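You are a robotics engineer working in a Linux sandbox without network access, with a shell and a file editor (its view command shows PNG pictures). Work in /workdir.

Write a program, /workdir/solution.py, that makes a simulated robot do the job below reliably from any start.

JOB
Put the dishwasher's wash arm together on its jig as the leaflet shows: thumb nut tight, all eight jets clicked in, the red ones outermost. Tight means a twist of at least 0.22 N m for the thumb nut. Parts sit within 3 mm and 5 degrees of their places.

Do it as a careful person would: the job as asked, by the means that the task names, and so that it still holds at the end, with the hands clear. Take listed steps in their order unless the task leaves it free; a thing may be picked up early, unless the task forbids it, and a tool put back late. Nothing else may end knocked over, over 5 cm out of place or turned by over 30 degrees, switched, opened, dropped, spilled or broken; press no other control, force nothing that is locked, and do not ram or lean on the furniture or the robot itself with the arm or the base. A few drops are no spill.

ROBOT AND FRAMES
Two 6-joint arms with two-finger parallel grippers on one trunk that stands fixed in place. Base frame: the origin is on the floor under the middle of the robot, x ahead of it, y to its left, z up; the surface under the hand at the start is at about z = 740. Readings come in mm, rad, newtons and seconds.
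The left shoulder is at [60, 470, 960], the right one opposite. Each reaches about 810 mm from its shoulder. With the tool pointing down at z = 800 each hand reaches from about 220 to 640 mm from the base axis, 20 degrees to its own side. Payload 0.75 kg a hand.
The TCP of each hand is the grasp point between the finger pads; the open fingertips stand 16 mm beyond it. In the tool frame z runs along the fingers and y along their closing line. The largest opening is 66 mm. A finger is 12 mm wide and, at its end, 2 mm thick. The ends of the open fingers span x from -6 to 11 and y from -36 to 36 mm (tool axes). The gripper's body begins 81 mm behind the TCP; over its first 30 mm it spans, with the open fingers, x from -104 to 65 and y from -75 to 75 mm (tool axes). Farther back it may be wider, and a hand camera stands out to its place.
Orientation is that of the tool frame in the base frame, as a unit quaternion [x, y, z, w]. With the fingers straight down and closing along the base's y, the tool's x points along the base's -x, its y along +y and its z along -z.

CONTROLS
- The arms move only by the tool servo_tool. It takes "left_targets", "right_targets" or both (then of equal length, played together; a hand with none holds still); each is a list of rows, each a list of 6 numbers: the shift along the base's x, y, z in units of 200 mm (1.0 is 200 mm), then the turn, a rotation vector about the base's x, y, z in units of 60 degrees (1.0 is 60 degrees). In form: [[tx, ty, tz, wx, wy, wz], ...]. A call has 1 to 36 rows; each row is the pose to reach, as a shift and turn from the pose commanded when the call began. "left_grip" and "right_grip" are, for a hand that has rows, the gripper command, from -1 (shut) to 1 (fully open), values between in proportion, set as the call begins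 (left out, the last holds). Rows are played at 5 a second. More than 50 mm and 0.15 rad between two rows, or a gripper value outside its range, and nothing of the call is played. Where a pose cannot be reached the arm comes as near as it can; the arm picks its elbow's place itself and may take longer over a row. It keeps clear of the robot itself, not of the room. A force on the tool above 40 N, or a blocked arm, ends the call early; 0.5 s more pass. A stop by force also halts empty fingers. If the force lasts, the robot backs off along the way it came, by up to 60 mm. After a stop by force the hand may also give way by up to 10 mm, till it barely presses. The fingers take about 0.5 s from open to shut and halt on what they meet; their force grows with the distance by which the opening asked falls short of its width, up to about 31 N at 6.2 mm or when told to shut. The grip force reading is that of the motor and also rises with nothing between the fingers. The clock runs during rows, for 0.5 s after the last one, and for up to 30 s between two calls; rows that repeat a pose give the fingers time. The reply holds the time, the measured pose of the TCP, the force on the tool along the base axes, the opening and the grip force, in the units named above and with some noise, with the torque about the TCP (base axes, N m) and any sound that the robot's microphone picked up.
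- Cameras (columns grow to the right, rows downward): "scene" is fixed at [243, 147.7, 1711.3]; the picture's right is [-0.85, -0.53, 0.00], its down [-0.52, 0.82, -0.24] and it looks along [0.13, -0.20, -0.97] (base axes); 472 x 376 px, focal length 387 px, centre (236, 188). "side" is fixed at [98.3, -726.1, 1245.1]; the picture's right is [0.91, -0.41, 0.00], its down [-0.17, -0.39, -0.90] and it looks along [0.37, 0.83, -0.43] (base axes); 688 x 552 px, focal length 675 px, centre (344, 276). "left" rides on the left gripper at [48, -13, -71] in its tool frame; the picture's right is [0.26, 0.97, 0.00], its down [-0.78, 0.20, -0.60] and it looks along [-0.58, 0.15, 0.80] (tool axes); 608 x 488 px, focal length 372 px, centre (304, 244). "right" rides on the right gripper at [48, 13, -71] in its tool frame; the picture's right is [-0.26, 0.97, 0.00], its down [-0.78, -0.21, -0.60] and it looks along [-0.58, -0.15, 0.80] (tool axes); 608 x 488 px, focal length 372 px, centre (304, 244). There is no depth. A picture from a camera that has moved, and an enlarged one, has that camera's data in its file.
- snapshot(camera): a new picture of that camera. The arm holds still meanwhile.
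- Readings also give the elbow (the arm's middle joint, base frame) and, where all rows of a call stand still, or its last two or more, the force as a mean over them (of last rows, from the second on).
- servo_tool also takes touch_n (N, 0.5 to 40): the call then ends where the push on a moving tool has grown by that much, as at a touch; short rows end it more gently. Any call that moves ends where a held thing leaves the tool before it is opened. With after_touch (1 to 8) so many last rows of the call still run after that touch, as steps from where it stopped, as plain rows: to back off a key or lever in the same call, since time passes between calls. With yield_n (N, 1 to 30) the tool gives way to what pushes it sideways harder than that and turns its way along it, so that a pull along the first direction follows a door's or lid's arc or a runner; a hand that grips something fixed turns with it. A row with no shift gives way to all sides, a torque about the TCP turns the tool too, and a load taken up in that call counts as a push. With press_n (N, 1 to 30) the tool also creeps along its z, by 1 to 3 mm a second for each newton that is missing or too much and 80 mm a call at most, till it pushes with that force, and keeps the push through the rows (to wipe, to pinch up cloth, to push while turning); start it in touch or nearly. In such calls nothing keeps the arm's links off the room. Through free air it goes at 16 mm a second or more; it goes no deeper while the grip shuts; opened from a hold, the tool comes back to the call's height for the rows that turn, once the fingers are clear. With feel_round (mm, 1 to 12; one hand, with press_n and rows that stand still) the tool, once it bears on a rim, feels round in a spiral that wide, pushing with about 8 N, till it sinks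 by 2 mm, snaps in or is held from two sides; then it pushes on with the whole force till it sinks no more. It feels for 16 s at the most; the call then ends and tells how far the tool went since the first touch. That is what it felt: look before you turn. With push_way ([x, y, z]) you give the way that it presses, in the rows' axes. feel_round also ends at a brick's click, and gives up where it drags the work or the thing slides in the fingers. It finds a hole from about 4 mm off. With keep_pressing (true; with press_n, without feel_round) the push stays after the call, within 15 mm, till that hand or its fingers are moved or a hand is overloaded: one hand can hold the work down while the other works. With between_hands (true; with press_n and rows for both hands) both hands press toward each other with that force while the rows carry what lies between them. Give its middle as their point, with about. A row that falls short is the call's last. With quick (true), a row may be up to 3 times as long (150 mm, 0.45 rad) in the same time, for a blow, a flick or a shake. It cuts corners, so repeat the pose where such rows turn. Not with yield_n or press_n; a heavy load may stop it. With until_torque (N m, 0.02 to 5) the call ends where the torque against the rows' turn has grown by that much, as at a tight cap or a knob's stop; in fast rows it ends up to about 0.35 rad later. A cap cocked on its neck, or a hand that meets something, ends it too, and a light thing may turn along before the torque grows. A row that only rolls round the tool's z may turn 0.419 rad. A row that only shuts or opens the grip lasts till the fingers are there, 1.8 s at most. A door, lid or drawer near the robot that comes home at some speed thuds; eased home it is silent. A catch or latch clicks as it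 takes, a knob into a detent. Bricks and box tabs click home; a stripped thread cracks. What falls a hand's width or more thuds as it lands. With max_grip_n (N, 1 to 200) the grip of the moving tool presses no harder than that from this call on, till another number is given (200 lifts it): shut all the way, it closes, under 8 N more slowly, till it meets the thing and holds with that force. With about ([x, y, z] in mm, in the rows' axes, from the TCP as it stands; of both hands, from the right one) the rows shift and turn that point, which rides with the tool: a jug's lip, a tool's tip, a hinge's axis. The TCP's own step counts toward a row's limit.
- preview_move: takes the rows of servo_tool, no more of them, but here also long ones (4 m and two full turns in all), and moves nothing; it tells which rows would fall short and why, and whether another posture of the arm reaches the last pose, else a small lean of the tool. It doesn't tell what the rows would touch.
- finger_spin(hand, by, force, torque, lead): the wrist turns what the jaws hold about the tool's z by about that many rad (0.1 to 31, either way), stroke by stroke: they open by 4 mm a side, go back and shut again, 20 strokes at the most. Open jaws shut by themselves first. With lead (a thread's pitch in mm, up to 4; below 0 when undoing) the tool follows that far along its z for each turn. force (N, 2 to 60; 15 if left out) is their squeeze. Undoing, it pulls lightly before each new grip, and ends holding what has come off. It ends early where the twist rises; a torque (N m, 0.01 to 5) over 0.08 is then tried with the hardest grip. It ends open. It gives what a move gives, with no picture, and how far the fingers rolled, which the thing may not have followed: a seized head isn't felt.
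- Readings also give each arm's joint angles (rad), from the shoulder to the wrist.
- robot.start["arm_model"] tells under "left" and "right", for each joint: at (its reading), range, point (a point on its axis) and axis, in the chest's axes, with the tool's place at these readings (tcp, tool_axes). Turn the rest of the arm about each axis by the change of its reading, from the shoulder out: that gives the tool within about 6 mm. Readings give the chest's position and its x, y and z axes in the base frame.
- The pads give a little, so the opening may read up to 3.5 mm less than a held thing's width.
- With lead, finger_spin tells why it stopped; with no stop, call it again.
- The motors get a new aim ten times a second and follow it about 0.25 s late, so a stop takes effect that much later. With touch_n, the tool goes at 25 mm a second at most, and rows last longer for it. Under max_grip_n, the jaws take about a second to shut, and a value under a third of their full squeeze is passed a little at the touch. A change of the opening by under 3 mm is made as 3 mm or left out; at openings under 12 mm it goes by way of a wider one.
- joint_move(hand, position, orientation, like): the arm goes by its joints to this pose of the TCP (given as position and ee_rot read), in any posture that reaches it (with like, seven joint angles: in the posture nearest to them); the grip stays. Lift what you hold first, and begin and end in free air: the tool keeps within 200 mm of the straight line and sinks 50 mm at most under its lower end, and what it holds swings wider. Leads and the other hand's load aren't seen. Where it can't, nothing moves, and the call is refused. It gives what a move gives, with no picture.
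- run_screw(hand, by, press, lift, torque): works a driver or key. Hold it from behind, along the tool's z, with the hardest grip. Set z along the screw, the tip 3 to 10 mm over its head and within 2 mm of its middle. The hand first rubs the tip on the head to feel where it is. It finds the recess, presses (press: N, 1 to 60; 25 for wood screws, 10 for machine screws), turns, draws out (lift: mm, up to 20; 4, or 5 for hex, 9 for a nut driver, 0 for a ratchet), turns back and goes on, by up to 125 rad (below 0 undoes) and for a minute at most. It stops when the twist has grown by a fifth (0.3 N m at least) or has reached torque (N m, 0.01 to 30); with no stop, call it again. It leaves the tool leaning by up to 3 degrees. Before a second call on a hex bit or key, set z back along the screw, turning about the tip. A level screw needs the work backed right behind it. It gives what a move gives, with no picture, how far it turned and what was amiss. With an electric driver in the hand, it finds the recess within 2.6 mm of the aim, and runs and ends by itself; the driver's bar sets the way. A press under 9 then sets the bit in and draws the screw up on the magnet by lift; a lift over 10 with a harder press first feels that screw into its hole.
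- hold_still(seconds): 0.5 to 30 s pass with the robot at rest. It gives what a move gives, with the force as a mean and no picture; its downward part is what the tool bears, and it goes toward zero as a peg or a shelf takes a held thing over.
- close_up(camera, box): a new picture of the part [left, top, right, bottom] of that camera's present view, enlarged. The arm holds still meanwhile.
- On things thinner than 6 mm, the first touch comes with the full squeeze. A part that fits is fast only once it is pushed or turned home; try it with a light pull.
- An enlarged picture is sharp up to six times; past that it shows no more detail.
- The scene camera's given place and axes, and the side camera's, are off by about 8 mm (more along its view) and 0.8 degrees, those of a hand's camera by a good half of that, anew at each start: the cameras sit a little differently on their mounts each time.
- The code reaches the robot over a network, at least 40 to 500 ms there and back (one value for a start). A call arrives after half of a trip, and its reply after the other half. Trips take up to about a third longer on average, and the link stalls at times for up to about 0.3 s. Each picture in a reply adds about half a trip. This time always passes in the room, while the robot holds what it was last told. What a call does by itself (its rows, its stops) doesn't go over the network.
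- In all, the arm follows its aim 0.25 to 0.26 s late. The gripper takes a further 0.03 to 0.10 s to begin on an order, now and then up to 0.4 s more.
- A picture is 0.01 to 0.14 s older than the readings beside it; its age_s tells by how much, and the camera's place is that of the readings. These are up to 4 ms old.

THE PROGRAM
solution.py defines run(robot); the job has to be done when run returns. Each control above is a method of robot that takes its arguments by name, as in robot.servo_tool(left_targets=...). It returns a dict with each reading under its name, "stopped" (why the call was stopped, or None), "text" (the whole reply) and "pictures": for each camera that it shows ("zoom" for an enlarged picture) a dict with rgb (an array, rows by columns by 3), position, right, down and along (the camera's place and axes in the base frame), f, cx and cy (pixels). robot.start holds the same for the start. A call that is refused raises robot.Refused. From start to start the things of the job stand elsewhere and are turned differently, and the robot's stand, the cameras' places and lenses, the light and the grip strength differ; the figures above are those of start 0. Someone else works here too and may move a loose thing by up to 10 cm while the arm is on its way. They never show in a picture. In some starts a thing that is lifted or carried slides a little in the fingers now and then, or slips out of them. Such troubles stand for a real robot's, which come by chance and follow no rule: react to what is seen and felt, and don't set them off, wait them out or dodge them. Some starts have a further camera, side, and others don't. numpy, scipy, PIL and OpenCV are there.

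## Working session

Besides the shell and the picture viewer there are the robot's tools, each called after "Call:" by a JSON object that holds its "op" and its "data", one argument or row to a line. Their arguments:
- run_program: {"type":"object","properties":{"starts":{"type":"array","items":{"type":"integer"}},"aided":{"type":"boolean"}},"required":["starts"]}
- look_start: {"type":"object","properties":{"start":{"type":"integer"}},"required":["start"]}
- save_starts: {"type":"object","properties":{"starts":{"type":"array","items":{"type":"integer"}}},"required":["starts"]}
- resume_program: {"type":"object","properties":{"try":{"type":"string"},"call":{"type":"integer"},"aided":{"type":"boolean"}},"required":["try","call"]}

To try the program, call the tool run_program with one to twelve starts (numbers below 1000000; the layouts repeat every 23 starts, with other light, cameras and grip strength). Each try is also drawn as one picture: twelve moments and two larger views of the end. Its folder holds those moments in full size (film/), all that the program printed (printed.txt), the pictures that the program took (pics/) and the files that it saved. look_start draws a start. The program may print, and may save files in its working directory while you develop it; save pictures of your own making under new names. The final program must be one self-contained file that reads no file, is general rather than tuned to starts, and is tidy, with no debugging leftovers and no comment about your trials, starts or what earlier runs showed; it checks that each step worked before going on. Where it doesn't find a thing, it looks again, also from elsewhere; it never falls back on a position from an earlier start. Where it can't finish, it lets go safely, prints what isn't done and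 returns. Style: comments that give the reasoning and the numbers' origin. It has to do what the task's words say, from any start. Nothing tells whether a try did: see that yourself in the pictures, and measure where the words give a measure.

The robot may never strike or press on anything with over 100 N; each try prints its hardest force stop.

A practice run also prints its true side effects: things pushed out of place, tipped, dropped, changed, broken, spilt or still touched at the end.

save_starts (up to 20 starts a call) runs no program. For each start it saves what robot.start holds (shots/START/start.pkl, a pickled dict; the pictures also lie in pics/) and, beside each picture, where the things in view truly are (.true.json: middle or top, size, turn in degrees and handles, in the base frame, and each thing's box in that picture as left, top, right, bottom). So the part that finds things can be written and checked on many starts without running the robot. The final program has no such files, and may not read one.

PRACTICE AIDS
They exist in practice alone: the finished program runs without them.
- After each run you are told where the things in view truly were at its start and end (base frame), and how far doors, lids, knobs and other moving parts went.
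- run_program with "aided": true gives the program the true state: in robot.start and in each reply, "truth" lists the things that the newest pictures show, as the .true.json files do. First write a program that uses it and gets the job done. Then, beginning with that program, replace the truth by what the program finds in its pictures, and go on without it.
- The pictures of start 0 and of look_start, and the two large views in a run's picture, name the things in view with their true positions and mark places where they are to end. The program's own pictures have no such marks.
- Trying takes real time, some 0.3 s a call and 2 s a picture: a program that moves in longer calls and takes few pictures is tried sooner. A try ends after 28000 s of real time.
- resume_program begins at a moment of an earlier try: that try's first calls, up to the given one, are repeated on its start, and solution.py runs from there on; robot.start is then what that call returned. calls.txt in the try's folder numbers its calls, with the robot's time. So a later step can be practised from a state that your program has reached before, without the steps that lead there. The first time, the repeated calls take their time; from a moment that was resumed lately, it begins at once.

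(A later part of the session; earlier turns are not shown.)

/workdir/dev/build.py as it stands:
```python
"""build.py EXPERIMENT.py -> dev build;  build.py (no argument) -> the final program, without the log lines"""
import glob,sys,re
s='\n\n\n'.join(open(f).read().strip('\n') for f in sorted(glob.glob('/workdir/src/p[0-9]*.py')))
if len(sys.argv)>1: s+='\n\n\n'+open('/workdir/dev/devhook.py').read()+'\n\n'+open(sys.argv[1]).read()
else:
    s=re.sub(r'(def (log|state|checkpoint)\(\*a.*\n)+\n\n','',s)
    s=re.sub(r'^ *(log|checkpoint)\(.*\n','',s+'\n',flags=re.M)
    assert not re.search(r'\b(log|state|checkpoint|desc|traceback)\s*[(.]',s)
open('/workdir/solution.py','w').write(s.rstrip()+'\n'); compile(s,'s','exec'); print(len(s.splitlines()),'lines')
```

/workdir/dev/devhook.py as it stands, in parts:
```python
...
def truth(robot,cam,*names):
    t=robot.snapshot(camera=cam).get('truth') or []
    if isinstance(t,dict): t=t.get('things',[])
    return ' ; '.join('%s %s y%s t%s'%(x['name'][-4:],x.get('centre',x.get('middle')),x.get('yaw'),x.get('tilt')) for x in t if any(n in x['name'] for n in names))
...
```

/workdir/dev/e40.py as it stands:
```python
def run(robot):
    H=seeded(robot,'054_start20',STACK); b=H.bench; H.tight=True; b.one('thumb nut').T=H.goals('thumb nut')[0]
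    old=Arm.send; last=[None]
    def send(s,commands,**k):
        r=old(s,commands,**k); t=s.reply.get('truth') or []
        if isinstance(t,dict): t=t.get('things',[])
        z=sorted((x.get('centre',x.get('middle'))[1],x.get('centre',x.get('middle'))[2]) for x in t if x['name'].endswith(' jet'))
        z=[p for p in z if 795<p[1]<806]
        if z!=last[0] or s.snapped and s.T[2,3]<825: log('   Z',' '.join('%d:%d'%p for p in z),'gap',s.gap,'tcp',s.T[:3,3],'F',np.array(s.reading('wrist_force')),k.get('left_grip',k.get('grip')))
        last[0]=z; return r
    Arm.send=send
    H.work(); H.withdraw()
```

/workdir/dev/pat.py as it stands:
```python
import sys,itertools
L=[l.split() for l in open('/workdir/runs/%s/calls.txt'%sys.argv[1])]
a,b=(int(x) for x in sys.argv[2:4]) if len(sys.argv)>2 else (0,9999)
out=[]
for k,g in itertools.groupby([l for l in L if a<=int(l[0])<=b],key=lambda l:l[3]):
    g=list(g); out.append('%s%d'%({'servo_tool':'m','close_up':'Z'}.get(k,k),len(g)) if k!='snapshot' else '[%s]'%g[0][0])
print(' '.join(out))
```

```bash
cd /workdir && cat src/p8_moves.py
```

```text
# ---------------------------------------------------------------- taking, carrying and setting down

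class Hands:
    """The two arms at the bench. One works at a time; the other rests folded in front of the trunk."""

    def __init__(self, robot):
        self.bench = Bench(robot)
        self.arms = [Arm(robot, hand) for hand in ("left", "right")]
        self.fallen = set()                # the kinds of which one has slipped out of the fingers

    def way(self, arm, T=None, q=None):
        """Joint angles up from here, across with room to spare and down to pose T (or on to the angles q)."""
        held = apply(arm.in_hand, arm.held.shape.skin(8)) if arm.held else None
        here = arm.T
        # The lower a thing is carried, the less far it rolls if it slips out.
        for height in (38, 50, 65, 80, 100, 115, 130, 150, 180, 220) if arm.held else (60, 100, 130, 170, 220):
            up, over = (shifted(P, max(TABLE + height - P[2, 3], 0) * UP) for P in (here, here if T is None else T))
            path = arm.line(here, up, 25) if up[2, 3] > here[2, 3] else [arm.q]
            across = arm.sweep(path[-1], arm.nearest_joints(over) if q is None else q)
            spare = 12 + 2 * np.sqrt(np.trace(arm.calibration.doubt(across[-1])[:3, :3]))
            checked = across + [(a + b) / 2 for a, b in zip(across, across[1:])]
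            if not self.bench.things or all(
                    self.bench.clearance(arm.pose_at(c), arm.gap, [arm.held], held, max(up[0, 3], over[0, 3]) + 40)
                    > np.clip(0.2 * height, 12, spare) and arm.kinematics.deck_room(c) > 0 for c in checked):
                break
        return path + across + (arm.line(over, T, 20) if T is not None and over[2, 3] > T[2, 3] else [])

    def park(self, arm):
        if not arm.parked:
            bearing = -1.5 if arm.hand == "left" else 1.5
            arm.follow(self.way(arm, q=np.array([bearing, -0.1, 1.6, 0, 1.64, 0])))
            arm.parked = True

    def travel(self, arm, T):
        for other in self.arms:
            if other is not arm:
                self.park(other)
        arm.parked = False
        unsure = np.sqrt(np.trace(arm.calibration.doubt(arm.joints_for(T))[:3, :3]))
        safe = TABLE + min(40 + 10 * unsure, 120)
        if unsure > 3 and T[2, 3] < safe:      # in a posture not seen before, look before going low
            arm.follow(self.way(arm, shifted(T, (safe - T[2, 3]) * UP)))
            self.bench.look(arm)
        arm.follow(self.way(arm, T))

    def survey(self, likely=()):
        for arm in self.arms:
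            self.park(arm)
        self.bench.survey(likely)

    def outlooks(self, arm, point):
        """Poses that look toward a point from three sides and, the hand rolled over, from above.
        They are high enough for an arm that is still 30 mm off."""
        shoulder = arm.kinematics.shoulder
        bearing, far = np.arctan2(*(point - shoulder)[1::-1]), min(np.hypot(*(point - shoulder)[:2]), 600)
        for ahead, height, lean, aside, roll in ((-40, 220, 20, 0, 0), (-40, 160, 35, 30, 60),
                                                 (-40, 160, 35, -30, -60), (65, 160, 40, 0, -150)):
            z = np.sin(lean * DEG) * heading(bearing + aside * DEG) - np.cos(lean * DEG) * UP
            yield pose(np.r_[shoulder[:2], TABLE + height] + (far + ahead) * heading(bearing),
                       axes_along(z, heading(bearing + (aside + 90) * DEG)) @ turn(roll * DEG * UP))

    def calibrate(self, arm):
        outlooks = list(self.outlooks(arm, self.bench.one("jig").p))
        for T in outlooks:                     # against another background the fingers may stand out better
            if arm.mount_support < 0.88:
                self.travel(arm, T)
                arm.find_mount()
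        if arm.mount_support < 0.6:
            raise Trouble(f"the {arm.hand} fingers aren't seen clearly")
        for T in outlooks:
            self.travel(arm, T)
            self.bench.look(arm)
        arm.calibrated = True

    def locate(self, arm, thing):
        """Looks down on a thing that is about to be taken, and at whether the rest is still as mapped."""
        view, support = self.bench.look(arm, thing)
        share, count = support.pop(thing)
        log('locate', thing.kind, share, count, [(t.kind, round(s, 2), n) for t, (s, n) in support.items() if s < 0.45 and n > 15])
        for other, (agreeing, shown) in support.items():
            if agreeing < 0.2 and shown > 40 and not other.fitted and self.bench.doubt(other):
                raise Trouble(f"the {other.kind} has been moved")
        others, masks = [t for t in self.bench.things if t is not thing], arm.masks()
        if thing.kind in ROUND and (thing.kind in self.fallen or share < 0.55):
            # From afar it doesn't show whether a part that was dropped is leaning or boss up.
            seen, score = any_way_up(view, thing.kind, thing.ball()[0], others, masks)
            log('any way', score, angle_between(seen.axis, UP) / DEG, angle_between(seen.axis, thing.axis) / DEG, view=view, things=[seen], masks=masks)
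            if score > 0.55 and (share < 0.55 or angle_between(seen.axis, thing.axis) > 8 * DEG):
                thing.T, share = seen.T, score
        if thing.kind in JETS:
            # From afar a jet may have been taken the wrong way round, and it may have rolled since.
            guesses = [thing.moved(thing.T), thing.moved(thing.T @ pose(-3 * UP, turn(np.pi * Y_AXIS)))]
            if share < 0.7 or best_jet(view, guesses, colour_mask(view, thing.kind), others, masks) is not guesses[0]:
                seen = self.bench.refind(view, thing, 70, masks)[0]
                if not seen:
                    raise Trouble(f"a {thing.kind} isn't where it was")
                log('refound', step_between(thing.T, seen.T)[:3], angle_between(thing.axis, seen.axis) / DEG, view=view, things=[seen], masks=masks)
                thing.T = seen.T
        elif share < 0.55 or count < 15:
            raise Trouble(f"the {thing.kind} isn't where it was")

    def see_held(self, arm, view=None):
        """Finds how the thing sits in the fingers, which may have let it slide or swing, or lost it."""
        thing, view = arm.held, view or arm.view()
        if not arm.holds():
            raise Trouble(f"the {thing.kind} isn't in the fingers")
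        view.T, fingers = arm.mount, [Thing("fingers", pose(), finger_shape(arm.gap + 1))]
        pivot, results = np.array([FINGER_X, 0, 14]), []
        # A squat, round part hardly shows a tilt of a few degrees; it is taken to stay much as it was.
        turns = np.diag([0.008, 0.02, 0.008] if thing.kind in ROUND else [0.03, 0.1, 0.03])
        # Mostly it has hardly moved; a narrow search comes first, which edges in the background can't lead astray.
        for swing, scale, spreads in [(0, 0.3, FINE)] + [(swing, 1, WIDE) for swing in (0, 12, -12, 25, -25)]:
            guess = thing.moved(turned_about(arm.in_hand, pivot, swing * DEG * Y_AXIS))
            basis = np.block([[np.diag([2, 0.4, 2]), np.cross(turns, guess.p - pivot).T], [np.zeros((3, 3)), turns]])
            share = fit({view: [guess]}, {guess: scale * basis}, spreads, masks=fingers)[0][guess][0]
            results.append((share + 0.05 * (scale < 1), guess.T))
            if share > 0.75:
                break
        share, T = max(results, key=lambda r: r[0])
        log('held', thing.kind, [round(r[0], 2) for r in results], step_between(arm.in_hand, T) * [1, 1, 1, 57, 57, 57], view=view, things=[thing.moved(T)], masks=fingers)
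        if share > 0.45:
            arm.in_hand = T
        elif arm.hold.final:
            raise Trouble(f"the {thing.kind} isn't seen in the fingers")

    def pick(self, plan):
        arm, thing, hold, stand = plan.arm, plan.thing, plan.hold, plan.pick

        def anew():
            better = best_stand(self.bench, arm, hold, thing, [thing.T], max(2 * plan.pick.cost + 1, GOOD), stand.tool)
            if better.T is None:
                self.bench.failures.append(stand.tool)
                raise Rethink(f"the {thing.kind} can't be taken as it lies")
            return better

        arm.grip(stand.gap, wait=1)
        self.travel(arm, lookout(arm, stand.tool, thing.p))
        self.locate(arm, thing)
        stand = anew()
        arm.move(back_off(stand.tool), 18)
        share = self.bench.look(arm, thing)[1][thing][0]
        log('close', share)
        if share < 0.5:
            raise Rethink(f"the {thing.kind} isn't where it was")
        stand = anew()
        if abs(arm.gap - stand.gap) > 2:
            arm.grip(stand.gap)
        arm.move(shifted(stand.tool, (14 if stand.room > 4 else 28) * UP))
        self.bench.failures.append(stand.tool)
        arm.reach(stand.tool, room=stand.room)
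        arm.grip(0)
        log('gripped', arm.gap, arm.reading('grasp_force'))
        arm.held, arm.hold = thing, hold
        # Closing centres the thing between the fingers.
        arm.in_hand = inverse(arm.T) @ stand.T
        arm.in_hand[1, 3] = hold.in_hand[1, 3]
        self.lift(arm)
        self.see_held(arm)
        self.bench.failures.pop()

    def draw_out(self, arm, farthest=np.inf):
        """Shifts the held thing level to where nothing is over it, and no farther than that from the shoulder."""
        here, thing = arm.T, arm.held
        held, small = apply(arm.in_hand, thing.shape.skin(4)), self.bench.all(*JETS, *ROUND, fitted=False)

        def strain(shift):
            return (max(np.hypot(*(here[:3, 3] + shift - arm.kinematics.shoulder)[:2]) - farthest, 0) / 15) ** 2

        def room(shift, skip=()):
            way = [*np.linspace(3 * UP, shift + 3 * UP, int(np.linalg.norm(shift) / 15) + 3)[1:]]
            return min(self.bench.clearance(shifted(here, s), arm.gap, [thing, *skip], held, here[0, 3] + 40)
                       for s in way + [shift + z * UP for z in (14, 26, 40, 55)])

        def cost(shift):
            # Small loose parts may be brushed aside if need be; nothing else may.
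            return 0.03 * np.linalg.norm(shift) + strain(shift) - min(room(shift), 3) - 2 * min(room(shift, small), 0)

        out = np.zeros(3)
        if room(out) < 0 or strain(out) > 1:
            shifts = [length * heading(a * np.pi / 12) for length in (8, 16, 26, 40, 60, 85, 110) for a in range(24)]
            out = min([out] + [s for s in shifts if strain(s) <= strain(out)
                               and arm.kinematics.slack(arm.joints_for(shifted(here, s))) > 0.03], key=cost)
            log('way out', out, room(out), strain(0 * out), strain(out))
            arm.move(shifted(here, out + 4 * UP), 6)

    def lift(self, arm):
        self.draw_out(arm)
        arm.move(shifted(arm.T, 30 * UP), 8)
        if arm.held.kind == "wash arm":
            # From some 690 mm off the shoulder on, that motor stalls under this load.
            self.draw_out(arm, 650)

    def let_go(self, arm, gap):
        """Opens, notes where the thing is and lifts the fingers off it."""
        arm.held.T, arm.held, here = arm.T @ arm.in_hand, None, arm.T
        if gap > arm.gap + 7:
            arm.grip(arm.gap + 3.2)            # barely open, the fingers keep a jet from rolling off
        arm.grip(gap, wait=2)
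        arm.move(shifted(here, 30 * UP), 8)

    def stand_for_held(self, arm, places, near=None):
        """The best of the places for the held thing as it now sits in the fingers."""
        best = best_stand(self.bench, arm, arm.hold.become(arm.in_hand), arm.held, places, BEARABLE, near)
        if best.T is None:
            raise Trouble(f"the {arm.held.kind} has shifted too far in the fingers")
        return best

    def set_down(self, arm, places, near=None):
        """Lays the held thing down at one of the places."""
        thing, stand = arm.held, self.stand_for_held(arm, places, near)
        self.travel(arm, shifted(stand.tool, 16 * UP))
        self.see_held(arm, self.bench.look(arm)[0])
        stand = self.stand_for_held(arm, [stand.T], stand.tool)
        arm.reach(stand.tool, 1.2, early=8)
        self.let_go(arm, stand.gap)
        thing.T = pose(np.r_[thing.p[:2], stand.T[2, 3]], stand.T[:3, :3])

    def put_aside(self, arm):
        """Gets the hand free without letting anything fall."""
        if arm.holds():
            thing = arm.held
            spots = [] if thing.kind == "wash arm" else free_spots(self.bench, thing)
            try:
                self.set_down(arm, [T for spot in spots for T in resting_poses(thing, spot)] + [thing.T])
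            except Trouble:
                if arm.holds():
                    # It sits askew in the fingers: bring it as near to the mat as the hand can go.
                    spot = (spots + [thing.p])[0] - (arm.T @ arm.in_hand - arm.T)[:3, 3]
                    tool = pose(np.r_[spot[:2], TABLE], arm.T[:3, :3])
                    while self.bench.clearance(tool, arm.gap, [thing], apply(arm.in_hand, thing.shape.corners)) < 3:
                        tool = shifted(tool, UP)
                    self.travel(arm, tool)
        if arm.held:
            self.fallen.add(arm.held.kind)
        arm.grip(arm.gap + 12)
        arm.held = None
```

```bash
cd /workdir && python dev/build.py dev/e40.py && sed -n 365,375p runs/054_start20/calls.txt | cut -c1-200
```

```text
2431 lines
365 590.7 s servo_tool
366 591.9 s servo_tool
367 593.0 s servo_tool
368 594.2 s servo_tool
369 595.2 s servo_tool
370 597.0 s servo_tool
371 597.0 s snapshot
372 598.3 s servo_tool
373 602.9 s servo_tool
374 606.1 s servo_tool
375 606.2 s snapshot
```

Call:
{"op": "resume_program", "data": {
  "try": "054_start20",
  "call": 370,
  "aided": true
}}

```text
start 20: the program ran to its end; ended at 1249 s after 461 calls; force stops 0; side effects: none; picture: runs/059_start20/film.png
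truly, at the start (base frame, mm): bearing bush middle [292.0, 211.0, 758.0], turned 162.0 degrees; wash arm middle [524.0, 60.0, 755.0], turned -89.0 degrees; thrust ring middle [428.0, 131.0, 747.0], turned 99.0 degrees; thumb nut middle [459.0, -252.0, 750.0], turned 47.0 degrees; blue jet middle [393.0, -186.0, 750.0], turned 118.0 degrees; blue jet middle [418.0, 219.0, 748.0], turned -31.0 degrees; blue jet middle [344.0, -66.0, 750.0], turned 94.0 degrees; red jet middle [373.0, -254.0, 750.0], turned -11.0 degrees; blue jet middle [329.0, -140.0, 750.0], turned 121.0 degrees; blue jet middle [614.0, -60.0, 750.0], turned -75.0 degrees; blue jet middle [297.0, -278.0, 750.0], turned 121.0 degrees; red jet middle [589.0, 22.0, 750.0], turned -123.0 degrees; jet drainer middle [345.0, 60.0, 749.0], turned -90.0 degrees; scrap tray middle [385.0, 300.0, 756.0], turned -90.0 degrees; knurled nut middle [475.0, 445.0, 890.0], turned -90.0 degrees; wash arm leaflet middle [779.0, -52.0, 873.0], turned -101.0 degrees
truly, at the end (base frame, mm): bearing bush middle [470.0, -60.0, 788.0], turned -125.0 degrees; wash arm middle [470.0, -59.0, 793.0], turned -90.0 degrees; thrust ring middle [470.0, -60.0, 813.0], turned 145.0 degrees; thumb nut middle [470.0, -60.0, 828.0], turned -18.0 degrees; blue jet middle [470.0, -13.0, 802.0], turned -170.0 degrees; blue jet middle [470.0, 59.0, 802.0], turned -12.0 degrees; blue jet middle [469.0, -141.0, 802.0], turned 168.0 degrees; red jet middle [469.0, -213.0, 802.0], turned -89.0 degrees; blue jet middle [470.0, 23.0, 802.0], turned -163.0 degrees; blue jet middle [469.0, -105.0, 802.0], turned -55.0 degrees; blue jet middle [469.0, -177.0, 802.0], turned -85.0 degrees; red jet middle [470.0, 95.0, 802.0], turned 123.0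 degrees
```

```bash
cd /workdir && grep -n -E "   Z|snap|press|eased|DONE|TROUBLE" runs/059_start20/log.txt | cut -c1-220 | head -150
```

```text
1: 655     Z  gap 57.70 tcp [  78.1   200.33 1104.52] F [-0.1  0.2 -0.5] 0.75
42: 781  press off [-0.2   0.54  6.72] tilt 0.7 F [-4.1 -3.   7.6] M [0.09 0.14 0.14] lead [ 12.   1.  58.  84. -63. -75.]
43: 783     Z -178:805 gap 15.40 tcp [ 459.52 -182.18  814.69] F [1.4 4.4 2.9] None
44: 783  press off [-1.51 -0.05  1.7 ] tilt 0.5 F [1.4 4.4 2.9] M [0.13 0.02 0.04] lead [  9.   4.  61.  75. -59. -68.]
45: 786     Z -178:803 gap 15.40 tcp [ 459.99 -182.16  812.65] F [0.5 1.9 4.9] None
46: 786  press off [-1.05 -0.04 -0.34] tilt 0.6 F [0.5 1.9 4.9] M [ 0.13 -0.01  0.01] lead [  8.   5.  62.  80. -57. -78.]
47: 789  press off [-0.73 -0.19 -0.58] tilt 0.7 F [ 0.9  2.3 11.5] M [0.22 0.07 0.06] lead [ 11.  15.  63.  65. -60. -65.]
48: 791  press off [-0.89 -0.21 -0.83] tilt 0.5 F [-1.6  2.3 15.4] M [ 0.14 -0.03 -0.11] lead [  9.  30.  59.  48. -53. -65.]
49: 794  press off [-0.77 -0.04 -1.67] tilt 0.4 F [ 1.1  2.2 18. ] M [ 0.32 -0.01 -0.04] lead [ 10.  37.  69.  49. -60. -70.]
50: 797  press off [-1.04 -0.28 -2.65] tilt 0.5 F [ 3.2  4.3 19. ] M [ 0.31 -0.09 -0.14] lead [  9.  49.  64.  37. -51. -69.]
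51: 800     Z -178:802 gap 15.40 tcp [ 460.08 -182.5   809.75] F [ 4.1  4.  21. ] None
52: 800  press off [-0.95 -0.38 -3.24] tilt 0.5 F [ 4.1  4.  21. ] M [ 0.36 -0.07 -0.06] lead [ 10.  54.  68.  41. -57. -68.]
53: 803     TEXT servo_tool heard: snap
54: 803     Z -177:802 gap 15.50 tcp [ 460.49 -182.36  808.55] F [ 2.3  4.2 22.6] None
55: 803  press off [-0.54 -0.24 -4.44] tilt 0.3 F [ 2.3  4.2 22.6] M [ 0.15 -0.18 -0.24] lead [ 10.  55.  66.  37. -53. -69.]
56: 807     Z -177:802 gap 15.40 tcp [ 460.65 -182.17  808.74] F [-5.2 -3.5 14.9] None
57: 807  eased off [-0.38 -0.05 -4.25] tilt 0.4 F [-5.2 -3.5 14.9] M [-0.09 -0.14 -0.1 ] lead [ 15.  20.  58.  74. -53. -70.]
58: 811     Z -177:802 gap 15.40 tcp [ 460.47 -182.18  809.11] F [-4.  -4.   5.8] None
59: 811  eased off [-0.57 -0.05 -3.88] tilt 0.4 F [-4.  -4.   5.8] M [-0.15 -0.16 -0.1 ] lead [ 15.   3.  54.  84. -45. -70.]
60: 815     Z -177:802 gap 15.40 tcp [ 460.44 -182.29  809.21] F [-1.2 -1.8  2.9] None
61: 815  eased off [-0.6  -0.16 -3.78] tilt 0.5 F [-1.2 -1.8  2.9] M [-0.23 -0.16 -0.1 ] lead [ 14.  -3.  55.  83. -41. -70.]
62: 819     Z -177:802 gap 15.40 tcp [ 460.44 -182.29  809.21] F [-0.2 -1.9  2.3] None
63: 819  eased off [-0.59 -0.16 -3.78] tilt 0.5 F [-0.2 -1.9  2.3] M [-0.18 -0.23 -0.09] lead [ 12.  -6.  55.  84. -40. -68.]
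64: 823     Z -177:802 gap 18.50 tcp [ 460.01 -182.    809.49] F [ 0.  -1.1  1.7] -0.44
65: 825     Z -177:802 gap 26.50 tcp [ 459.24 -181.7   809.78] F [-1.3 -0.8  1.1] -0.21
66: 826  CHECKPOINT DONE click in a blue jet call 97 clock 737.50
70: 840     Z -177:802 gap 31.50 tcp [334.86 -91.69 797.16] F [0.3 0.6 1.6] None
73: 843     Z -177:802 gap 31.50 tcp [334.15 -71.56 777.44] F [-2.  -1.8  1.5] None
75: 844     Z -177:802 gap 31.50 tcp [333.79 -71.8  772.21] F [-2.1 -1.5  1.6] None
77: 844     Z -177:802 gap 31.50 tcp [333.02 -72.22 766.52] F [-1.8 -1.3  1.5] None
79: 845     Z -177:802 gap 31.50 tcp [333.35 -71.79 763.87] F [-2.3 -0.9  1.7] None
81: 846     Z -177:802 gap 31.50 tcp [335.02 -70.5  763.56] F [-0.7 -0.4  1.6] None
83: 847     Z -177:802 gap 31.50 tcp [334.68 -71.11 762.73] F [-1.2 -1.4  1.1] None
85: 849     Z -177:802 gap 15.40 tcp [334.64 -71.13 762.32] F [-1.6 -3.1  3.7] -1.00
87: 852     Z -177:802 gap 15.40 tcp [333.87 -72.88 788.  ] F [ 2.1  2.3 -2. ] None
103: 881     Z -177:802 -141:805 gap 15.40 tcp [ 446.94 -131.1   815.3 ] F [-0.5  0.   1.6] None
104: 881  press off [-0.41 -0.13  3.1 ] tilt 0.3 F [-0.5  0.   1.6] M [-0.07 -0.03 -0.06] lead [ 9. 12. 17. -9. 15. 11.]
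105: 884     Z -177:802 -141:803 gap 15.40 tcp [ 446.93 -130.81  813.36] F [-0.2 -0.1  1.4] None
106: 884  press off [-0.42  0.16  1.16] tilt 0.4 F [-0.2 -0.1  1.4] M [-0.07 -0.01 -0.06] lead [ 9. 13. 17. -9. 15. 12.]
107: 886  press off [0.28 0.11 0.86] tilt 0.5 F [-4.  -2.   6.8] M [-0.05 -0.04 -0.08] lead [10. 16. 16. -8. 15. 13.]
108: 888  press off [ 0.14 -0.    0.64] tilt 0.5 F [-1.5 -0.8 10.9] M [ 0.04 -0.11  0.05] lead [10. 29. 15. 16. 19. -1.]
109: 891  press off [-0.15 -0.13  0.14] tilt 0.4 F [ 1.   0.6 13.4] M [-0.07 -0.2   0.04] lead [ 8. 38. 22. 26. 13. -4.]
110: 893     Z -177:802 -142:803 gap 15.40 tcp [ 446.56 -131.52  811.83] F [ 1.2  0.9 16.2] None
111: 893  press off [-0.8  -0.55 -0.37] tilt 0.1 F [ 1.2  0.9 16.2] M [ 0.03 -0.3   0.15] lead [ 8. 50. 20. 37. 16. -3.]
112: 895  press off [-0.8  -0.43 -0.81] tilt 0.1 F [ 3.6  2.1 18.2] M [-0.11 -0.33 -0.01] lead [ 7. 58. 29. 37.  6. -1.]
113: 898  press off [-0.83 -0.37 -1.67] tilt 0.4 F [ 5.9  2.2 19.8] M [-0.03 -0.39  0.15] lead [ 9. 67. 28. 39. 12.  1.]
114: 901  press off [-1.01 -0.47 -2.48] tilt 0.4 F [ 2.6  3.1 22.1] M [-0.12 -0.34 -0.04] lead [ 7. 69. 33. 32.  3.  0.]
115: 904  eased off [-0.81 -0.31 -2.35] tilt 0.3 F [-2.2 -2.1 13. ] M [-0.1  -0.11 -0.09] lead [ 8. 37. 18.  6.  5.  2.]
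116: 906     Z -177:802 -141:803 gap 15.40 tcp [ 447.1  -131.14  810.37] F [-2.  -1.1  6. ] None
117: 906  eased off [-0.25 -0.17 -1.83] tilt 0.2 F [-2.  -1.1  6. ] M [ 0.04 -0.01  0.  ] lead [ 8. 21. 14. -3. 11.  3.]
118: 908  eased off [-0.25 -0.16 -1.83] tilt 0.1 F [-2.4 -2.5  3.4] M [0.03 0.03 0.07] lead [ 9. 14. 12. -5. 14.  4.]
119: 911  eased off [-0.29 -0.05 -1.68] tilt 0.1 F [-2.1 -1.   3.2] M [0.   0.02 0.  ] lead [ 7. 11. 14. -5. 15.  4.]
130: 936  press off [ 0.48 -0.2   2.02] tilt 0.5 F [ 0.2 -0.1  7.2] M [-0.05 -0.09 -0.03] lead [ 8. 20. 22.  9.  8.  1.]
131: 939  press off [ 0.2  -0.33  1.52] tilt 0.4 F [ 0.  -0.4 14.1] M [-0.08 -0.2   0.07] lead [ 9. 33. 19. 27. 15. -1.]
132: 941  press off [-0.1  -0.4   1.29] tilt 0.3 F [-0.4 -0.4 20.8] M [-0.14 -0.25  0.07] lead [ 8. 42. 26. 34.  9. -7.]
133: 943     TEXT servo_tool heard: snap
134: 943     Z -177:802 -141:802 gap 0.00 tcp [ 448.76 -132.06  826.95] F [ 4.1  1.5 16.9] None
135: 943  press off [-0.73 -0.86  0.42] tilt 0.1 F [ 4.1  1.5 16.9] M [ 0.   -0.25  0.1 ] lead [ 9. 52. 21. 43. 16. -7.]
136: 945  eased off [-0.41 -0.5   0.86] tilt 0.1 F [-0.9 -1.6  9.7] M [ 0.01 -0.13  0.07] lead [ 6. 26. 14. 13. 14. -0.]
137: 947  eased off [-0.18 -0.49  0.93] tilt 0.4 F [-2.  -2.4  4.1] M [ 0.01 -0.03  0.01] lead [ 5. 11. 17. -4. 11.  6.]
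138: 949  eased off [ 0.25 -0.89  1.04] tilt 0.6 F [-1.4 -2.8  3. ] M [ 0.04 -0.02  0.11] lead [ 5.  6. 19. -7. 12.  7.]
139: 951  eased off [ 0.65 -1.38  1.18] tilt 0.7 F [-0.6 -1.   2. ] M [ 0.05 -0.02  0.05] lead [ 3.  3. 20. -8. 14.  7.]
140: 951  pressed 20.80 1.18
141: 954  CHECKPOINT DONE click in a blue jet call 162 clock 810.00
145: 964     Z -177:802 -141:802 gap 30.90 tcp [ 561.08 -214.55  798.03] F [-0.1  0.3  1. ] None
148: 966     Z -177:802 -141:802 gap 30.90 tcp [ 559.07 -200.02  776.23] F [-4.3 -0.8  0.9] None
150: 967     Z -177:802 -141:802 gap 30.90 tcp [ 558.72 -199.37  771.59] F [-3.  -0.9  1.4] None
152: 968     Z -177:802 -141:802 gap 30.90 tcp [ 560.28 -199.37  766.38] F [-4.4 -0.8  1.9] None
154: 968     Z -177:802 -141:802 gap 30.90 tcp [ 560.08 -199.31  763.46] F [-2.9 -0.6  1.7] None
156: 969     Z -177:802 -141:802 gap 30.90 tcp [ 560.49 -198.85  762.69] F [ 0.3 -0.2  1.4] None
158: 970     Z -177:802 -141:802 gap 30.90 tcp [ 560.   -199.17  761.53] F [-2.1 -0.7  0.8] None
160: 971     Z -177:802 -141:802 gap 15.50 tcp [ 560.1  -199.26  761.44] F [-2.2  0.1  3.4] -1.00
162: 974     Z -177:802 -141:802 gap 15.50 tcp [ 557.67 -200.77  783.09] F [ 5.   1.  -3.5] None
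180:1006     Z -177:802 -141:802 -106:805 gap 15.50 tcp [ 459.36 -109.95  814.86] F [-0.6  1.3  2.3] None
181:1006  press off [-0.1   0.33  2.69] tilt 0.3 F [-0.6  1.3  2.3] M [0.05 0.03 0.02] lead [ -2.  -7.  35.  39. -32. -37.]
182:1008     Z -177:802 -141:802 -106:803 gap 15.50 tcp [ 459.03 -110.03  813.3 ] F [-2.7  1.3  1.7] None
183:1008  press off [-0.42  0.25  1.13] tilt 0.1 F [-2.7  1.3  1.7] M [0.11 0.05 0.  ] lead [ -3.  -5.  28.  41. -32. -41.]
184:1010     Z -177:802 -141:802 -105:803 gap 15.50 tcp [ 459.55 -109.88  812.79] F [-5.4 -1.1  6.4] None
185:1010  press off [0.09 0.41 0.62] tilt 0.2 F [-5.4 -1.1  6.4] M [0.01 0.04 0.03] lead [ -4.  -2.  30.  48. -31. -48.]
186:1013  press off [0.15 0.58 0.31] tilt 0.1 F [-2.  0. 10.] M [ 0.14  0.01 -0.01] lead [ -1.   7.  42.  39. -37. -43.]
187:1015     TEXT servo_tool heard: snap
188:1015     Z -177:802 -141:802 -105:802 gap 15.50 tcp [ 459.71 -109.67  811.42] F [-4.5 -0.3 14.7] None
189:1015  press off [ 0.26  0.61 -0.75] tilt 0.3 F [-4.5 -0.3 14.7] M [ 0.24 -0.06 -0.1 ] lead [ -1.  16.  48.  28. -37. -42.]
190:1017     Z -177:802 -141:802 -105:802 gap 15.50 tcp [ 459.59 -109.6   811.71] F [-0.2 -2.6  7.2] None
191:1017  eased off [ 0.13  0.68 -0.46] tilt 0.3 F [-0.2 -2.6  7.2] M [0.12 0.03 0.07] lead [  4.  -3.  43.  42. -30. -40.]
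192:1019     Z -177:802 -141:802 -105:802 gap 15.50 tcp [ 459.55 -109.73  811.71] F [-2.3 -1.5  4.9] None
193:1019  eased off [ 0.1   0.56 -0.46] tilt 0.4 F [-2.3 -1.5  4.9] M [ 0.11 -0.11 -0.06] lead [  1. -14.  40.  48. -30. -46.]
194:1021     Z -177:802 -141:802 -105:802 gap 15.50 tcp [ 459.55 -109.63  811.81] F [-0.1 -1.8  1.3] None
195:1021  eased off [ 0.09  0.65 -0.36] tilt 0.4 F [-0.1 -1.8  1.3] M [ 0.   -0.08 -0.05] lead [  1. -20.  39.  51. -26. -44.]
196:1023     Z -177:802 -141:802 -105:802 gap 18.50 tcp [ 459.46 -109.61  811.9 ] F [ 0.   0.3 -0.2] -0.43
197:1023     Z -177:802 -141:802 -105:802 gap 25.50 tcp [ 459.45 -109.52  811.9 ] F [-0.6  0.8 -0.7] -0.21
198:1025  CHECKPOINT DONE click in a blue jet call 204 clock 862.80
202:1034     Z -177:802 -141:802 -105:802 gap 30.50 tcp [ 334.31 -156.71  798.59] F [-1.8 -1.1  1. ] None
205:1035     Z -177:802 -141:802 -105:802 gap 30.50 tcp [ 325.32 -145.99  790.02] F [-2.5 -0.8  1.1] None
207:1035     Z -177:802 -141:802 -105:802 gap 30.50 tcp [ 324.96 -144.59  785.63] F [-2.4 -2.   1.2] None
209:1036     Z -177:802 -141:802 -105:802 gap 30.50 tcp [ 324.79 -144.52  780.75] F [-1.8 -1.8  1.1] None
211:1036     Z -177:802 -141:802 -105:802 gap 30.50 tcp [ 325.4  -144.49  775.56] F [-1.4 -0.4  1.5] None
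213:1037     Z -177:802 -141:802 -105:802 gap 30.50 tcp [ 325.28 -144.29  771.63] F [-2.3 -1.4  2. ] None
215:1037     Z -177:802 -141:802 -105:802 gap 30.50 tcp [ 325.1  -144.48  766.96] F [-2.4 -0.8  1.9] None
217:1038     Z -177:802 -141:802 -105:802 gap 30.50 tcp [ 327.39 -143.56  764.06] F [-0.8  0.4  1.4] None
219:1038     Z -177:802 -141:802 -105:802 gap 30.50 tcp [ 326.82 -144.77  762.13] F [-2.2 -1.4  1.4] None
221:1039     Z -177:802 -141:802 -105:802 gap 15.40 tcp [ 326.58 -144.91  761.38] F [-1.7 -0.8  2.1] -1.00
223:1041     Z -177:802 -141:802 -105:802 gap 15.40 tcp [ 325.7  -145.07  789.88] F [ 2.4  1.3 -2.8] None
238:1062  press off [-0.22  0.08  5.21] tilt 0.2 F [ 0.3 -0.4  1.7] M [-0.02 -0.06 -0.06] lead [ -0.   7.  21. -46. -13.  79.]
239:1063     Z -177:802 -141:802 -105:802 22:803 gap 15.40 tcp [444.71  26.61 813.89] F [-0.1 -0.1  1.7] None
240:1063  press off [-0.24 -0.14  1.  ] tilt 0.3 F [-0.1 -0.1  1.7] M [-0.05 -0.01 -0.07] lead [  1.   5.  19. -46.  -8.  80.]
241:1065     Z -177:802 -141:802 -105:802 23:803 gap 15.40 tcp [445.16  26.97 813.61] F [-2.3 -3.   3.4] None
242:1065  press off [0.21 0.22 0.72] tilt 0.5 F [-2.3 -3.   3.4] M [0.08 0.01 0.04] lead [  2.   8.  11. -35.  -8.  63.]
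243:1066  press off [0.09 0.99 0.5 ] tilt 0.6 F [-3.1 -3.8  5.8] M [-0.04  0.05  0.01] lead [  1.  10.   9. -26.  -6.  54.]
244:1068  press off [-0.06  1.03  0.01] tilt 0.5 F [ 1.  -0.3 12.8] M [-0.04 -0.2  -0.02] lead [ -0.  22.  20. -15.  -7.  56.]
245:1069     Z -177:802 -141:802 -105:802 22:803 gap 15.40 tcp [444.58  26.82 812.11] F [ 2.4  2.2 12.4] None
246:1069  press off [-0.38  0.07 -0.78] tilt 0.1 F [ 2.4  2.2 12.4] M [ 0.13 -0.18  0.1 ] lead [  0.  37.  20. -10.   1.  53.]
247:1071  press off [-0.39  0.17 -1.05] tilt 0.1 F [ 3.4  3.7 15.4] M [-0.04 -0.24 -0.06] lead [-2. 48. 28.  1. -4. 42.]
248:1072     TEXT servo_tool heard: snap
249:1072     Z -177:802 -141:802 -105:802 23:802 gap 15.40 tcp [444.25  27.17 810.5 ] F [ 7.2  7.6 15.4] None
250:1072  press off [-0.71  0.42 -2.39] tilt 0.3 F [ 7.2  7.6 15.4] M [ 0.19 -0.28  0.14] lead [ 0. 62. 26.  4.  9. 53.]
251:1074     Z -177:802 -141:802 -105:802 23:802 gap 15.40 tcp [444.55  27.28 810.69] F [-4.  -3.6 12.1] None
252:1074  eased off [-0.4   0.53 -2.2 ] tilt 0.1 F [-4.  -3.6 12.1] M [ 0.13 -0.05  0.06] lead [ -2.  29.  13. -18.  -6.  52.]
253:1075     Z -177:802 -141:802 -105:802 23:802 gap 15.40 tcp [444.62  27.32 811.08] F [-2.9 -4.1  4.1] None
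254:1075  eased off [-0.33  0.57 -1.81] tilt 0.4 F [-2.9 -4.1  4.1] M [-0.02 -0.01 -0.07] lead [ -0.   9.  16. -42. -14.  66.]
255:1077     Z -177:802 -141:802 -105:802 23:802 gap 15.40 tcp [444.72  27.37 811.06] F [-3.2 -2.2  7. ] None
256:1077  eased off [-0.23  0.62 -1.83] tilt 0.3 F [-3.2 -2.2  7. ] M [-0.06  0.01 -0.09] lead [ -1.   5.  16. -40.  -9.  65.]
257:1078     Z -177:802 -141:802 -105:802 23:802 gap 15.40 tcp [444.73  27.39 811.07] F [-4.2 -1.9  2.3] None
258:1078  eased off [-0.22  0.64 -1.82] tilt 0.3 F [-4.2 -1.9  2.3] M [-0.03  0.1  -0.11] lead [  1.  -6.  13. -43.  -8.  64.]
259:1080     Z -177:802 -141:802 -105:802 23:802 gap 18.30 tcp [445.54  27.87 811.65] F [0.2 0.9 0. ] -0.44
260:1080     Z -177:802 -141:802 -105:802 23:802 gap 26.50 tcp [445.15  27.84 811.17] F [ 0.4  0.2 -0.2] -0.21
261:1081  CHECKPOINT DONE click in a blue jet call 250 clock 922.60
265:1098     Z -177:802 -141:802 -105:802 23:802 gap 31.40 tcp [ 385.81 -186.14  805.58] F [-0.2  0.3  0.6] None
268:1100     Z -177:802 -141:802 -105:802 23:802 gap 31.40 tcp [ 385.19 -185.78  776.22] F [ 0.7 -0.4  1.7] None
270:1100     Z -177:802 -141:802 -105:802 23:802 gap 31.40 tcp [ 384.36 -186.74  770.34] F [-0.2 -0.4  1.1] None
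272:1100     Z -177:802 -141:802 -105:802 23:802 gap 31.40 tcp [ 386.9  -185.14  765.54] F [-1.5 -0.6  2. ] None
274:1101     Z -177:802 -141:802 -105:802 23:802 gap 31.40 tcp [ 387.44 -185.64  763.98] F [-0.9 -1.1  1.9] None
276:1101     Z -177:802 -141:802 -105:802 23:802 gap 31.40 tcp [ 387.22 -185.65  763.02] F [-0.6 -1.7  0.7] None
278:1102     Z -177:802 -141:802 -105:802 23:802 gap 15.50 tcp [ 388.21 -185.43  762.69] F [0.  0.4 5. ] -1.00
280:1103     Z -177:802 -141:802 -105:802 23:802 gap 15.50 tcp [ 390.46 -183.78  790.57] F [ 1.1  0.6 -1.8] None
282:1113     Z -177:802 -141:802 -105:802 23:802 gap 15.50 tcp [ 391.1  -170.23  781.22] F [-2.5 -1.4  0.7] None
286:1115     Z -177:802 -141:802 -105:802 23:802 gap 15.50 tcp [ 391.85 -170.81  777.67] F [ 0.  -0.3  2.2] None
288:1115     Z -177:802 -141:802 -105:802 23:802 gap 15.50 tcp [ 391.57 -170.54  772.62] F [0.5 0.6 1.3] None
290:1116     Z -177:802 -141:802 -105:802 23:802 gap 15.50 tcp [ 391.73 -170.54  768.02] F [0.7 0.2 0.8] None
292:1117     Z -177:802 -141:802 -105:802 23:802 gap 15.50 tcp [ 390.91 -170.43  764.01] F [1.2 0.6 1. ] None
294:1118     Z -177:802 -141:802 -105:802 23:802 gap 15.50 tcp [ 390.53 -171.77  762.45] F [0.3 0.3 1.5] None
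296:1119     Z -177:802 -141:802 -105:802 23:802 gap 18.50 tcp [ 390.54 -172.06  762.17] F [-0.2 -0.2  0.9] -0.43
297:1120     Z -177:802 -141:802 -105:802 23:802 gap 30.50 tcp [ 390.74 -172.24  762.05] F [-0.7  1.2  1.9] -0.06
298:1121     Z -177:802 -141:802 -105:802 23:802 gap 30.50 tcp [ 392.62 -171.03  789.84] F [-0.8  0.5 -1.7] None
300:1122     Z -177:802 -141:802 -105:802 23:802 gap 30.50 tcp [ 392.81 -170.78  790.17] F [ 0.9  1.1 -1.7] -0.06
303:1131     Z -177:802 -141:802 -105:802 23:802 gap 30.50 tcp [ 374.37 -158.54  799.89] F [-0.4 -2.1  1.4] None
306:1133     Z -177:802 -141:802 -105:802 23:802 gap 30.50 tcp [ 386.49 -168.63  775.58] F [-1.8 -1.   1. ] None
308:1133     Z -177:802 -141:802 -105:802 23:802 gap 30.50 tcp [ 387.31 -168.71  770.47] F [-1.4 -2.1  1.5] None
310:1134     Z -177:802 -141:802 -105:802 23:802 gap 30.50 tcp [ 388.01 -167.63  766.21] F [-0.4 -1.5  1.7] None
312:1134     Z -177:802 -141:802 -105:802 23:802 gap 30.50 tcp [ 388.05 -167.62  763.07] F [-0.8 -1.8  2. ] None
```

```bash
cd /workdir && grep -n -E "heard|press|eased|DONE|TROUBLE" runs/059_start20/log.txt | cut -c1-150 | sed -n 62,140p; python dev/pat.py 054_start20 371 900 | cut -c1-400 | head -60
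```

```text
258:1078  eased off [-0.22  0.64 -1.82] tilt 0.3 F [-4.2 -1.9  2.3] M [-0.03  0.1  -0.11] lead [  1.  -6.  13. -43.  -8.  64.]
261:1081  CHECKPOINT DONE click in a blue jet call 250 clock 922.60
331:1163  press off [-0.13  0.21  3.46] tilt 0.2 F [-0.6 -0.9  1.5] M [-0.04  0.03 -0.09] lead [  3.  -9.  28. -28. -29.  23.]
333:1165  press off [-0.21 -0.16  0.58] tilt 0.1 F [-1.8 -1.8  1. ] M [-0.08  0.02 -0.03] lead [  3. -11.  29. -29. -29.  24.]
335:1167  press off [0.4  0.52 0.36] tilt 0.3 F [-6.1 -5.3  4.8] M [-0.12  0.04 -0.12] lead [  3.  -8.  22. -27. -27.  18.]
336:1168  press off [0.33 0.67 0.1 ] tilt 0.2 F [-4.5 -3.4  7.8] M [ 0.04 -0.12  0.05] lead [  5.   7.  26. -12. -18.  23.]
337:1170     TEXT servo_tool heard: snap
339:1170  press off [-0.03  0.38 -0.92] tilt 0.1 F [ 0.3  1.3 12.9] M [-0.1  -0.22 -0.09] lead [  4.  17.  38.  -1. -22.  15.]
341:1172  eased off [ 0.01  0.41 -0.65] tilt 0.2 F [-2.6 -4.9  5. ] M [-0.03 -0.14 -0.05] lead [  5.  -7.  35. -23. -32.  22.]
343:1174  eased off [ 0.07  0.4  -0.75] tilt 0.2 F [-6.  -4.7  9.1] M [-0.04 -0.14 -0.01] lead [  3. -12.  34. -24. -25.  23.]
345:1175  eased off [-0.02  0.41 -0.66] tilt 0.2 F [-3.1 -1.3  5.3] M [ 0.09 -0.11 -0.01] lead [  5. -24.  33. -27. -19.  22.]
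347:1177  eased off [-0.19  0.31 -0.55] tilt 0.2 F [ 0.   1.8 -0.1] M [ 0.14 -0.05  0.06] lead [  7. -31.  31. -29. -19.  20.]
350:1182  CHECKPOINT DONE click in a blue jet call 316 clock 1030.50
397:1266  press off [-0.22  0.33  3.41] tilt 0.4 F [-0.6  0.2  2. ] M [-0.04  0.09 -0.09] lead [ -1.   4.  37. -48. -43.  54.]
399:1267  press off [0.33 0.3  1.55] tilt 0.5 F [-1.6  1.1  1.9] M [ 0.01  0.05 -0.05] lead [ -1.   6.  28. -45. -37.  41.]
401:1269  press off [ 0.48 -0.56  0.66] tilt 0.3 F [-6.   4.2  4.3] M [-0.05 -0.04  0.08] lead [ -1.   6.  32. -45. -39.  43.]
402:1271  press off [ 0.33 -0.36  0.66] tilt 0.1 F [-2.1  1.7  9.6] M [-0.13 -0.02  0.07] lead [ -1.  21.  36. -32. -33.  46.]
403:1272     TEXT servo_tool heard: snap
405:1272  press off [ 0.2   0.13 -0.32] tilt 0.1 F [ 1.4 -1.8 12.6] M [-0.27  0.06 -0.06] lead [ -3.  29.  48. -25. -41.  45.]
407:1274  eased off [ 0.33  0.02 -0.46] tilt 0.0 F [-4.1  3.8  8.6] M [-0.13 -0.1   0.04] lead [ -3.   8.  39. -44. -40.  46.]
409:1275  eased off [ 0.21  0.02 -0.45] tilt 0.1 F [-2.4  1.2  1.7] M [-0.1  -0.18  0.09] lead [ -3.  -3.  38. -49. -35.  49.]
411:1278  CHECKPOINT DONE click in a blue jet call 381 clock 1128.30
443:1314  press off [-0.24  0.    3.53] tilt 0.4 F [-0.9 -0.4  2.2] M [-0.04 -0.01 -0.02] lead [  2.   8.  31. -31. -34.  25.]
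445:1316  press off [-0.39 -0.11  0.79] tilt 0.2 F [-3.2  0.2  1.2] M [-0.03 -0.1   0.08] lead [  2.   6.  25. -30. -35.  26.]
446:1318  press off [-0.11 -0.19  0.5 ] tilt 0.2 F [-3.6  1.2  4.4] M [-0.03 -0.03  0.  ] lead [  2.   9.  25. -30. -37.  30.]
447:1320  press off [-0.01 -0.25  0.41] tilt 0.0 F [-2.7  0.7  7.7] M [-0.07 -0.02  0.04] lead [  2.  23.  27. -18. -31.  28.]
448:1322     TEXT servo_tool heard: snap
450:1322  press off [ 0.07 -0.09 -0.78] tilt 0.2 F [ 2.3 -1.  12. ] M [-0.22 -0.01 -0.02] lead [  1.  32.  36. -11. -33.  22.]
452:1324  eased off [ 0.18 -0.18 -0.9 ] tilt 0.1 F [-2.7  1.8  7.5] M [-0.05 -0.05  0.02] lead [  2.  12.  29. -26. -34.  24.]
454:1325  eased off [ 0.08 -0.19 -1.  ] tilt 0.1 F [-0.4  3.   2.9] M [-0.1  -0.14  0.06] lead [  1.   2.  26. -32. -30.  25.]
456:1327  eased off [ 0.08 -0.19 -1.  ] tilt 0.1 F [-0.1  0.   0.9] M [ 0.02 -0.03  0.02] lead [  4.  -1.  26. -32. -29.  24.]
458:1330  CHECKPOINT DONE click in a red jet call 418 clock 1182.20
492:1366  press off [0.12 0.71 6.96] tilt 0.5 F [-3.3 -2.   5.2] M [0.05 0.13 0.08] lead [-11.   5.   2.  -2.   4. -16.]
494:1368  press off [-0.99  0.52  1.38] tilt 0.4 F [1.8 3.5 2.5] M [ 0.18 -0.06  0.01] lead [-13.   4.   7. -16.   7. -13.]
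496:1370  press off [-0.82  0.35 -0.13] tilt 0.4 F [-2.   2.3  4.8] M [ 0.05 -0.03 -0.12] lead [-17.   6.   1.  -9.  11. -20.]
497:1371  press off [-0.42  0.31 -0.61] tilt 0.2 F [-1.2  0.7  9.4] M [ 0.03 -0.04  0.01] lead [-14.  13.   9. -17.   3. -14.]
498:1373  press off [-0.53  0.28 -1.89] tilt 0.2 F [ 0.3  3.6 11.8] M [ 0.2  -0.05 -0.12] lead [-15.  23.   8. -35.   9. -12.]
499:1375     TEXT servo_tool heard: snap
501:1375  press off [-0.48  0.34 -3.35] tilt 0.4 F [ 3.7  4.1 16.7] M [0.15 0.07 0.01] lead [-15.  30.  15. -36.   6. -13.]
503:1378  eased off [-0.49  0.53 -3.17] tilt 0.3 F [-2.5 -0.3  7.7] M [-0.09  0.   -0.02] lead [-12.   6.   5.  -7.  10. -17.]
505:1380  eased off [-0.63  0.5  -2.89] tilt 0.2 F [-0.9  0.9  1.1] M [-0.18 -0.15 -0.06] lead [-10.  -3.   4.  -1.  13. -19.]
508:1389  CHECKPOINT DONE click in a red jet call 457 clock 1237.10
[371] m3 [375] m1 [377] m6 [384] m2 [387] m1 [389] m22 [412] m2 [415] m18 [435] m1 [437] m8 [446] m3 [450] m1 [452] m23 [476] m1 [478] m7 [486] m3 [490] m26 [517] m1 [519] m12 [532] m3 [536] m25 [562] m1 [564] m7 [572] m3 [576] m12 [589] m1 [591] m8 [600] m3 [604] m25 [630] m1 [632] m8 [641] m3 [645] m12 [658] m1 [660] m7 [668] m3 [672] m22 [695] m1 [697] m7 [705] m3 [709] m24 [734] m1 [736] m8 [7
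```

```bash
cd /workdir && python dev/pat.py 054_start20 371 1200 | fold -w 220; tail -60 runs/054_start20/calls.txt | awk '{d=$2-p; p=$2; printf "%s:%s:%.1f  ", $1, substr($4,1,4), d}' | fold -w 220; echo; cat runs/054_start20/printed.txt; ls runs/054_start20 runs/058*; cat dev/e39.py
```

```text
[371] m3 [375] m1 [377] m6 [384] m2 [387] m1 [389] m22 [412] m2 [415] m18 [435] m1 [437] m8 [446] m3 [450] m1 [452] m23 [476] m1 [478] m7 [486] m3 [490] m26 [517] m1 [519] m12 [532] m3 [536] m25 [562] m1 [564] m7 [572] m
3 [576] m12 [589] m1 [591] m8 [600] m3 [604] m25 [630] m1 [632] m8 [641] m3 [645] m12 [658] m1 [660] m7 [668] m3 [672] m22 [695] m1 [697] m7 [705] m3 [709] m24 [734] m1 [736] m8 [745] m2 [748] m1 [750] m24
715:serv:1066.4  716:serv:0.8  717:serv:0.8  718:serv:0.7  719:serv:0.8  720:serv:0.8  721:serv:0.7  722:serv:0.8  723:serv:0.8  724:serv:0.7  725:serv:1.4  726:serv:1.0  727:serv:2.0  728:serv:1.0  729:serv:4.6  730:ser
v:4.7  731:serv:1.0  732:serv:4.8  733:serv:1.7  734:snap:0.1  735:serv:3.3  736:snap:0.0  737:serv:1.7  738:serv:0.9  739:serv:0.7  740:serv:0.8  741:serv:0.8  742:serv:0.7  743:serv:1.6  744:serv:2.0  745:snap:0.2  746
:serv:4.8  747:serv:3.7  748:snap:0.1  749:serv:1.5  750:snap:0.0  751:serv:0.9  752:serv:0.8  753:serv:0.7  754:serv:0.8  755:serv:0.8  756:serv:0.8  757:serv:0.7  758:serv:0.8  759:serv:0.8  760:serv:0.7  761:serv:0.8 
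 762:serv:0.8  763:serv:0.9  764:serv:0.7  765:serv:0.8  766:serv:0.8  767:serv:0.8  768:serv:1.6  769:serv:1.4  770:serv:1.9  771:serv:1.6  772:serv:4.6  773:serv:4.6  774:serv:1.6  
The wash arm is put together.
runs/054_start20:
calls.txt
film
film.png
pics
printed.txt
solution.py

runs/058_start20:
calls.txt
cp18.pkl
film
film.png
forces.txt
log.txt
o
pics
printed.txt
solution.py
def run(robot):
    H=seeded(robot,'054_start20',STACK,True); b=H.bench; jig=b.one('jig').p
    for a in H.arms: a.parked=True
    H.calibrate(H.arms[1]); H.arms=H.arms[1:]; checkpoint('ready',H)
    for y in (-46,-154,-82):
        jet=min(b.all(*JETS),key=lambda t:abs(t.p[1]-jig[1]-y)); hole=jet.T.copy(); jet.fitted=False
        try: H.press_home(jet,hole)
        except Exception as e: log('TROUBLE',e,traceback.format_exc())
        jet.T=hole; jet.fitted=True
        H.arms[0].grip(40); print(y,'snap',H.arms[0].snapped,truth(robot,'right','jet'))
    H.withdraw()
```

```bash
cd /workdir && cat > dev/e41.py <<'E'
def run(robot):
    print(robot.start['text'])
    print(truth(robot,'right','red jet')); print(truth(robot,'left','red jet'))
E
python dev/build.py dev/e41.py
```

```text
2422 lines
```

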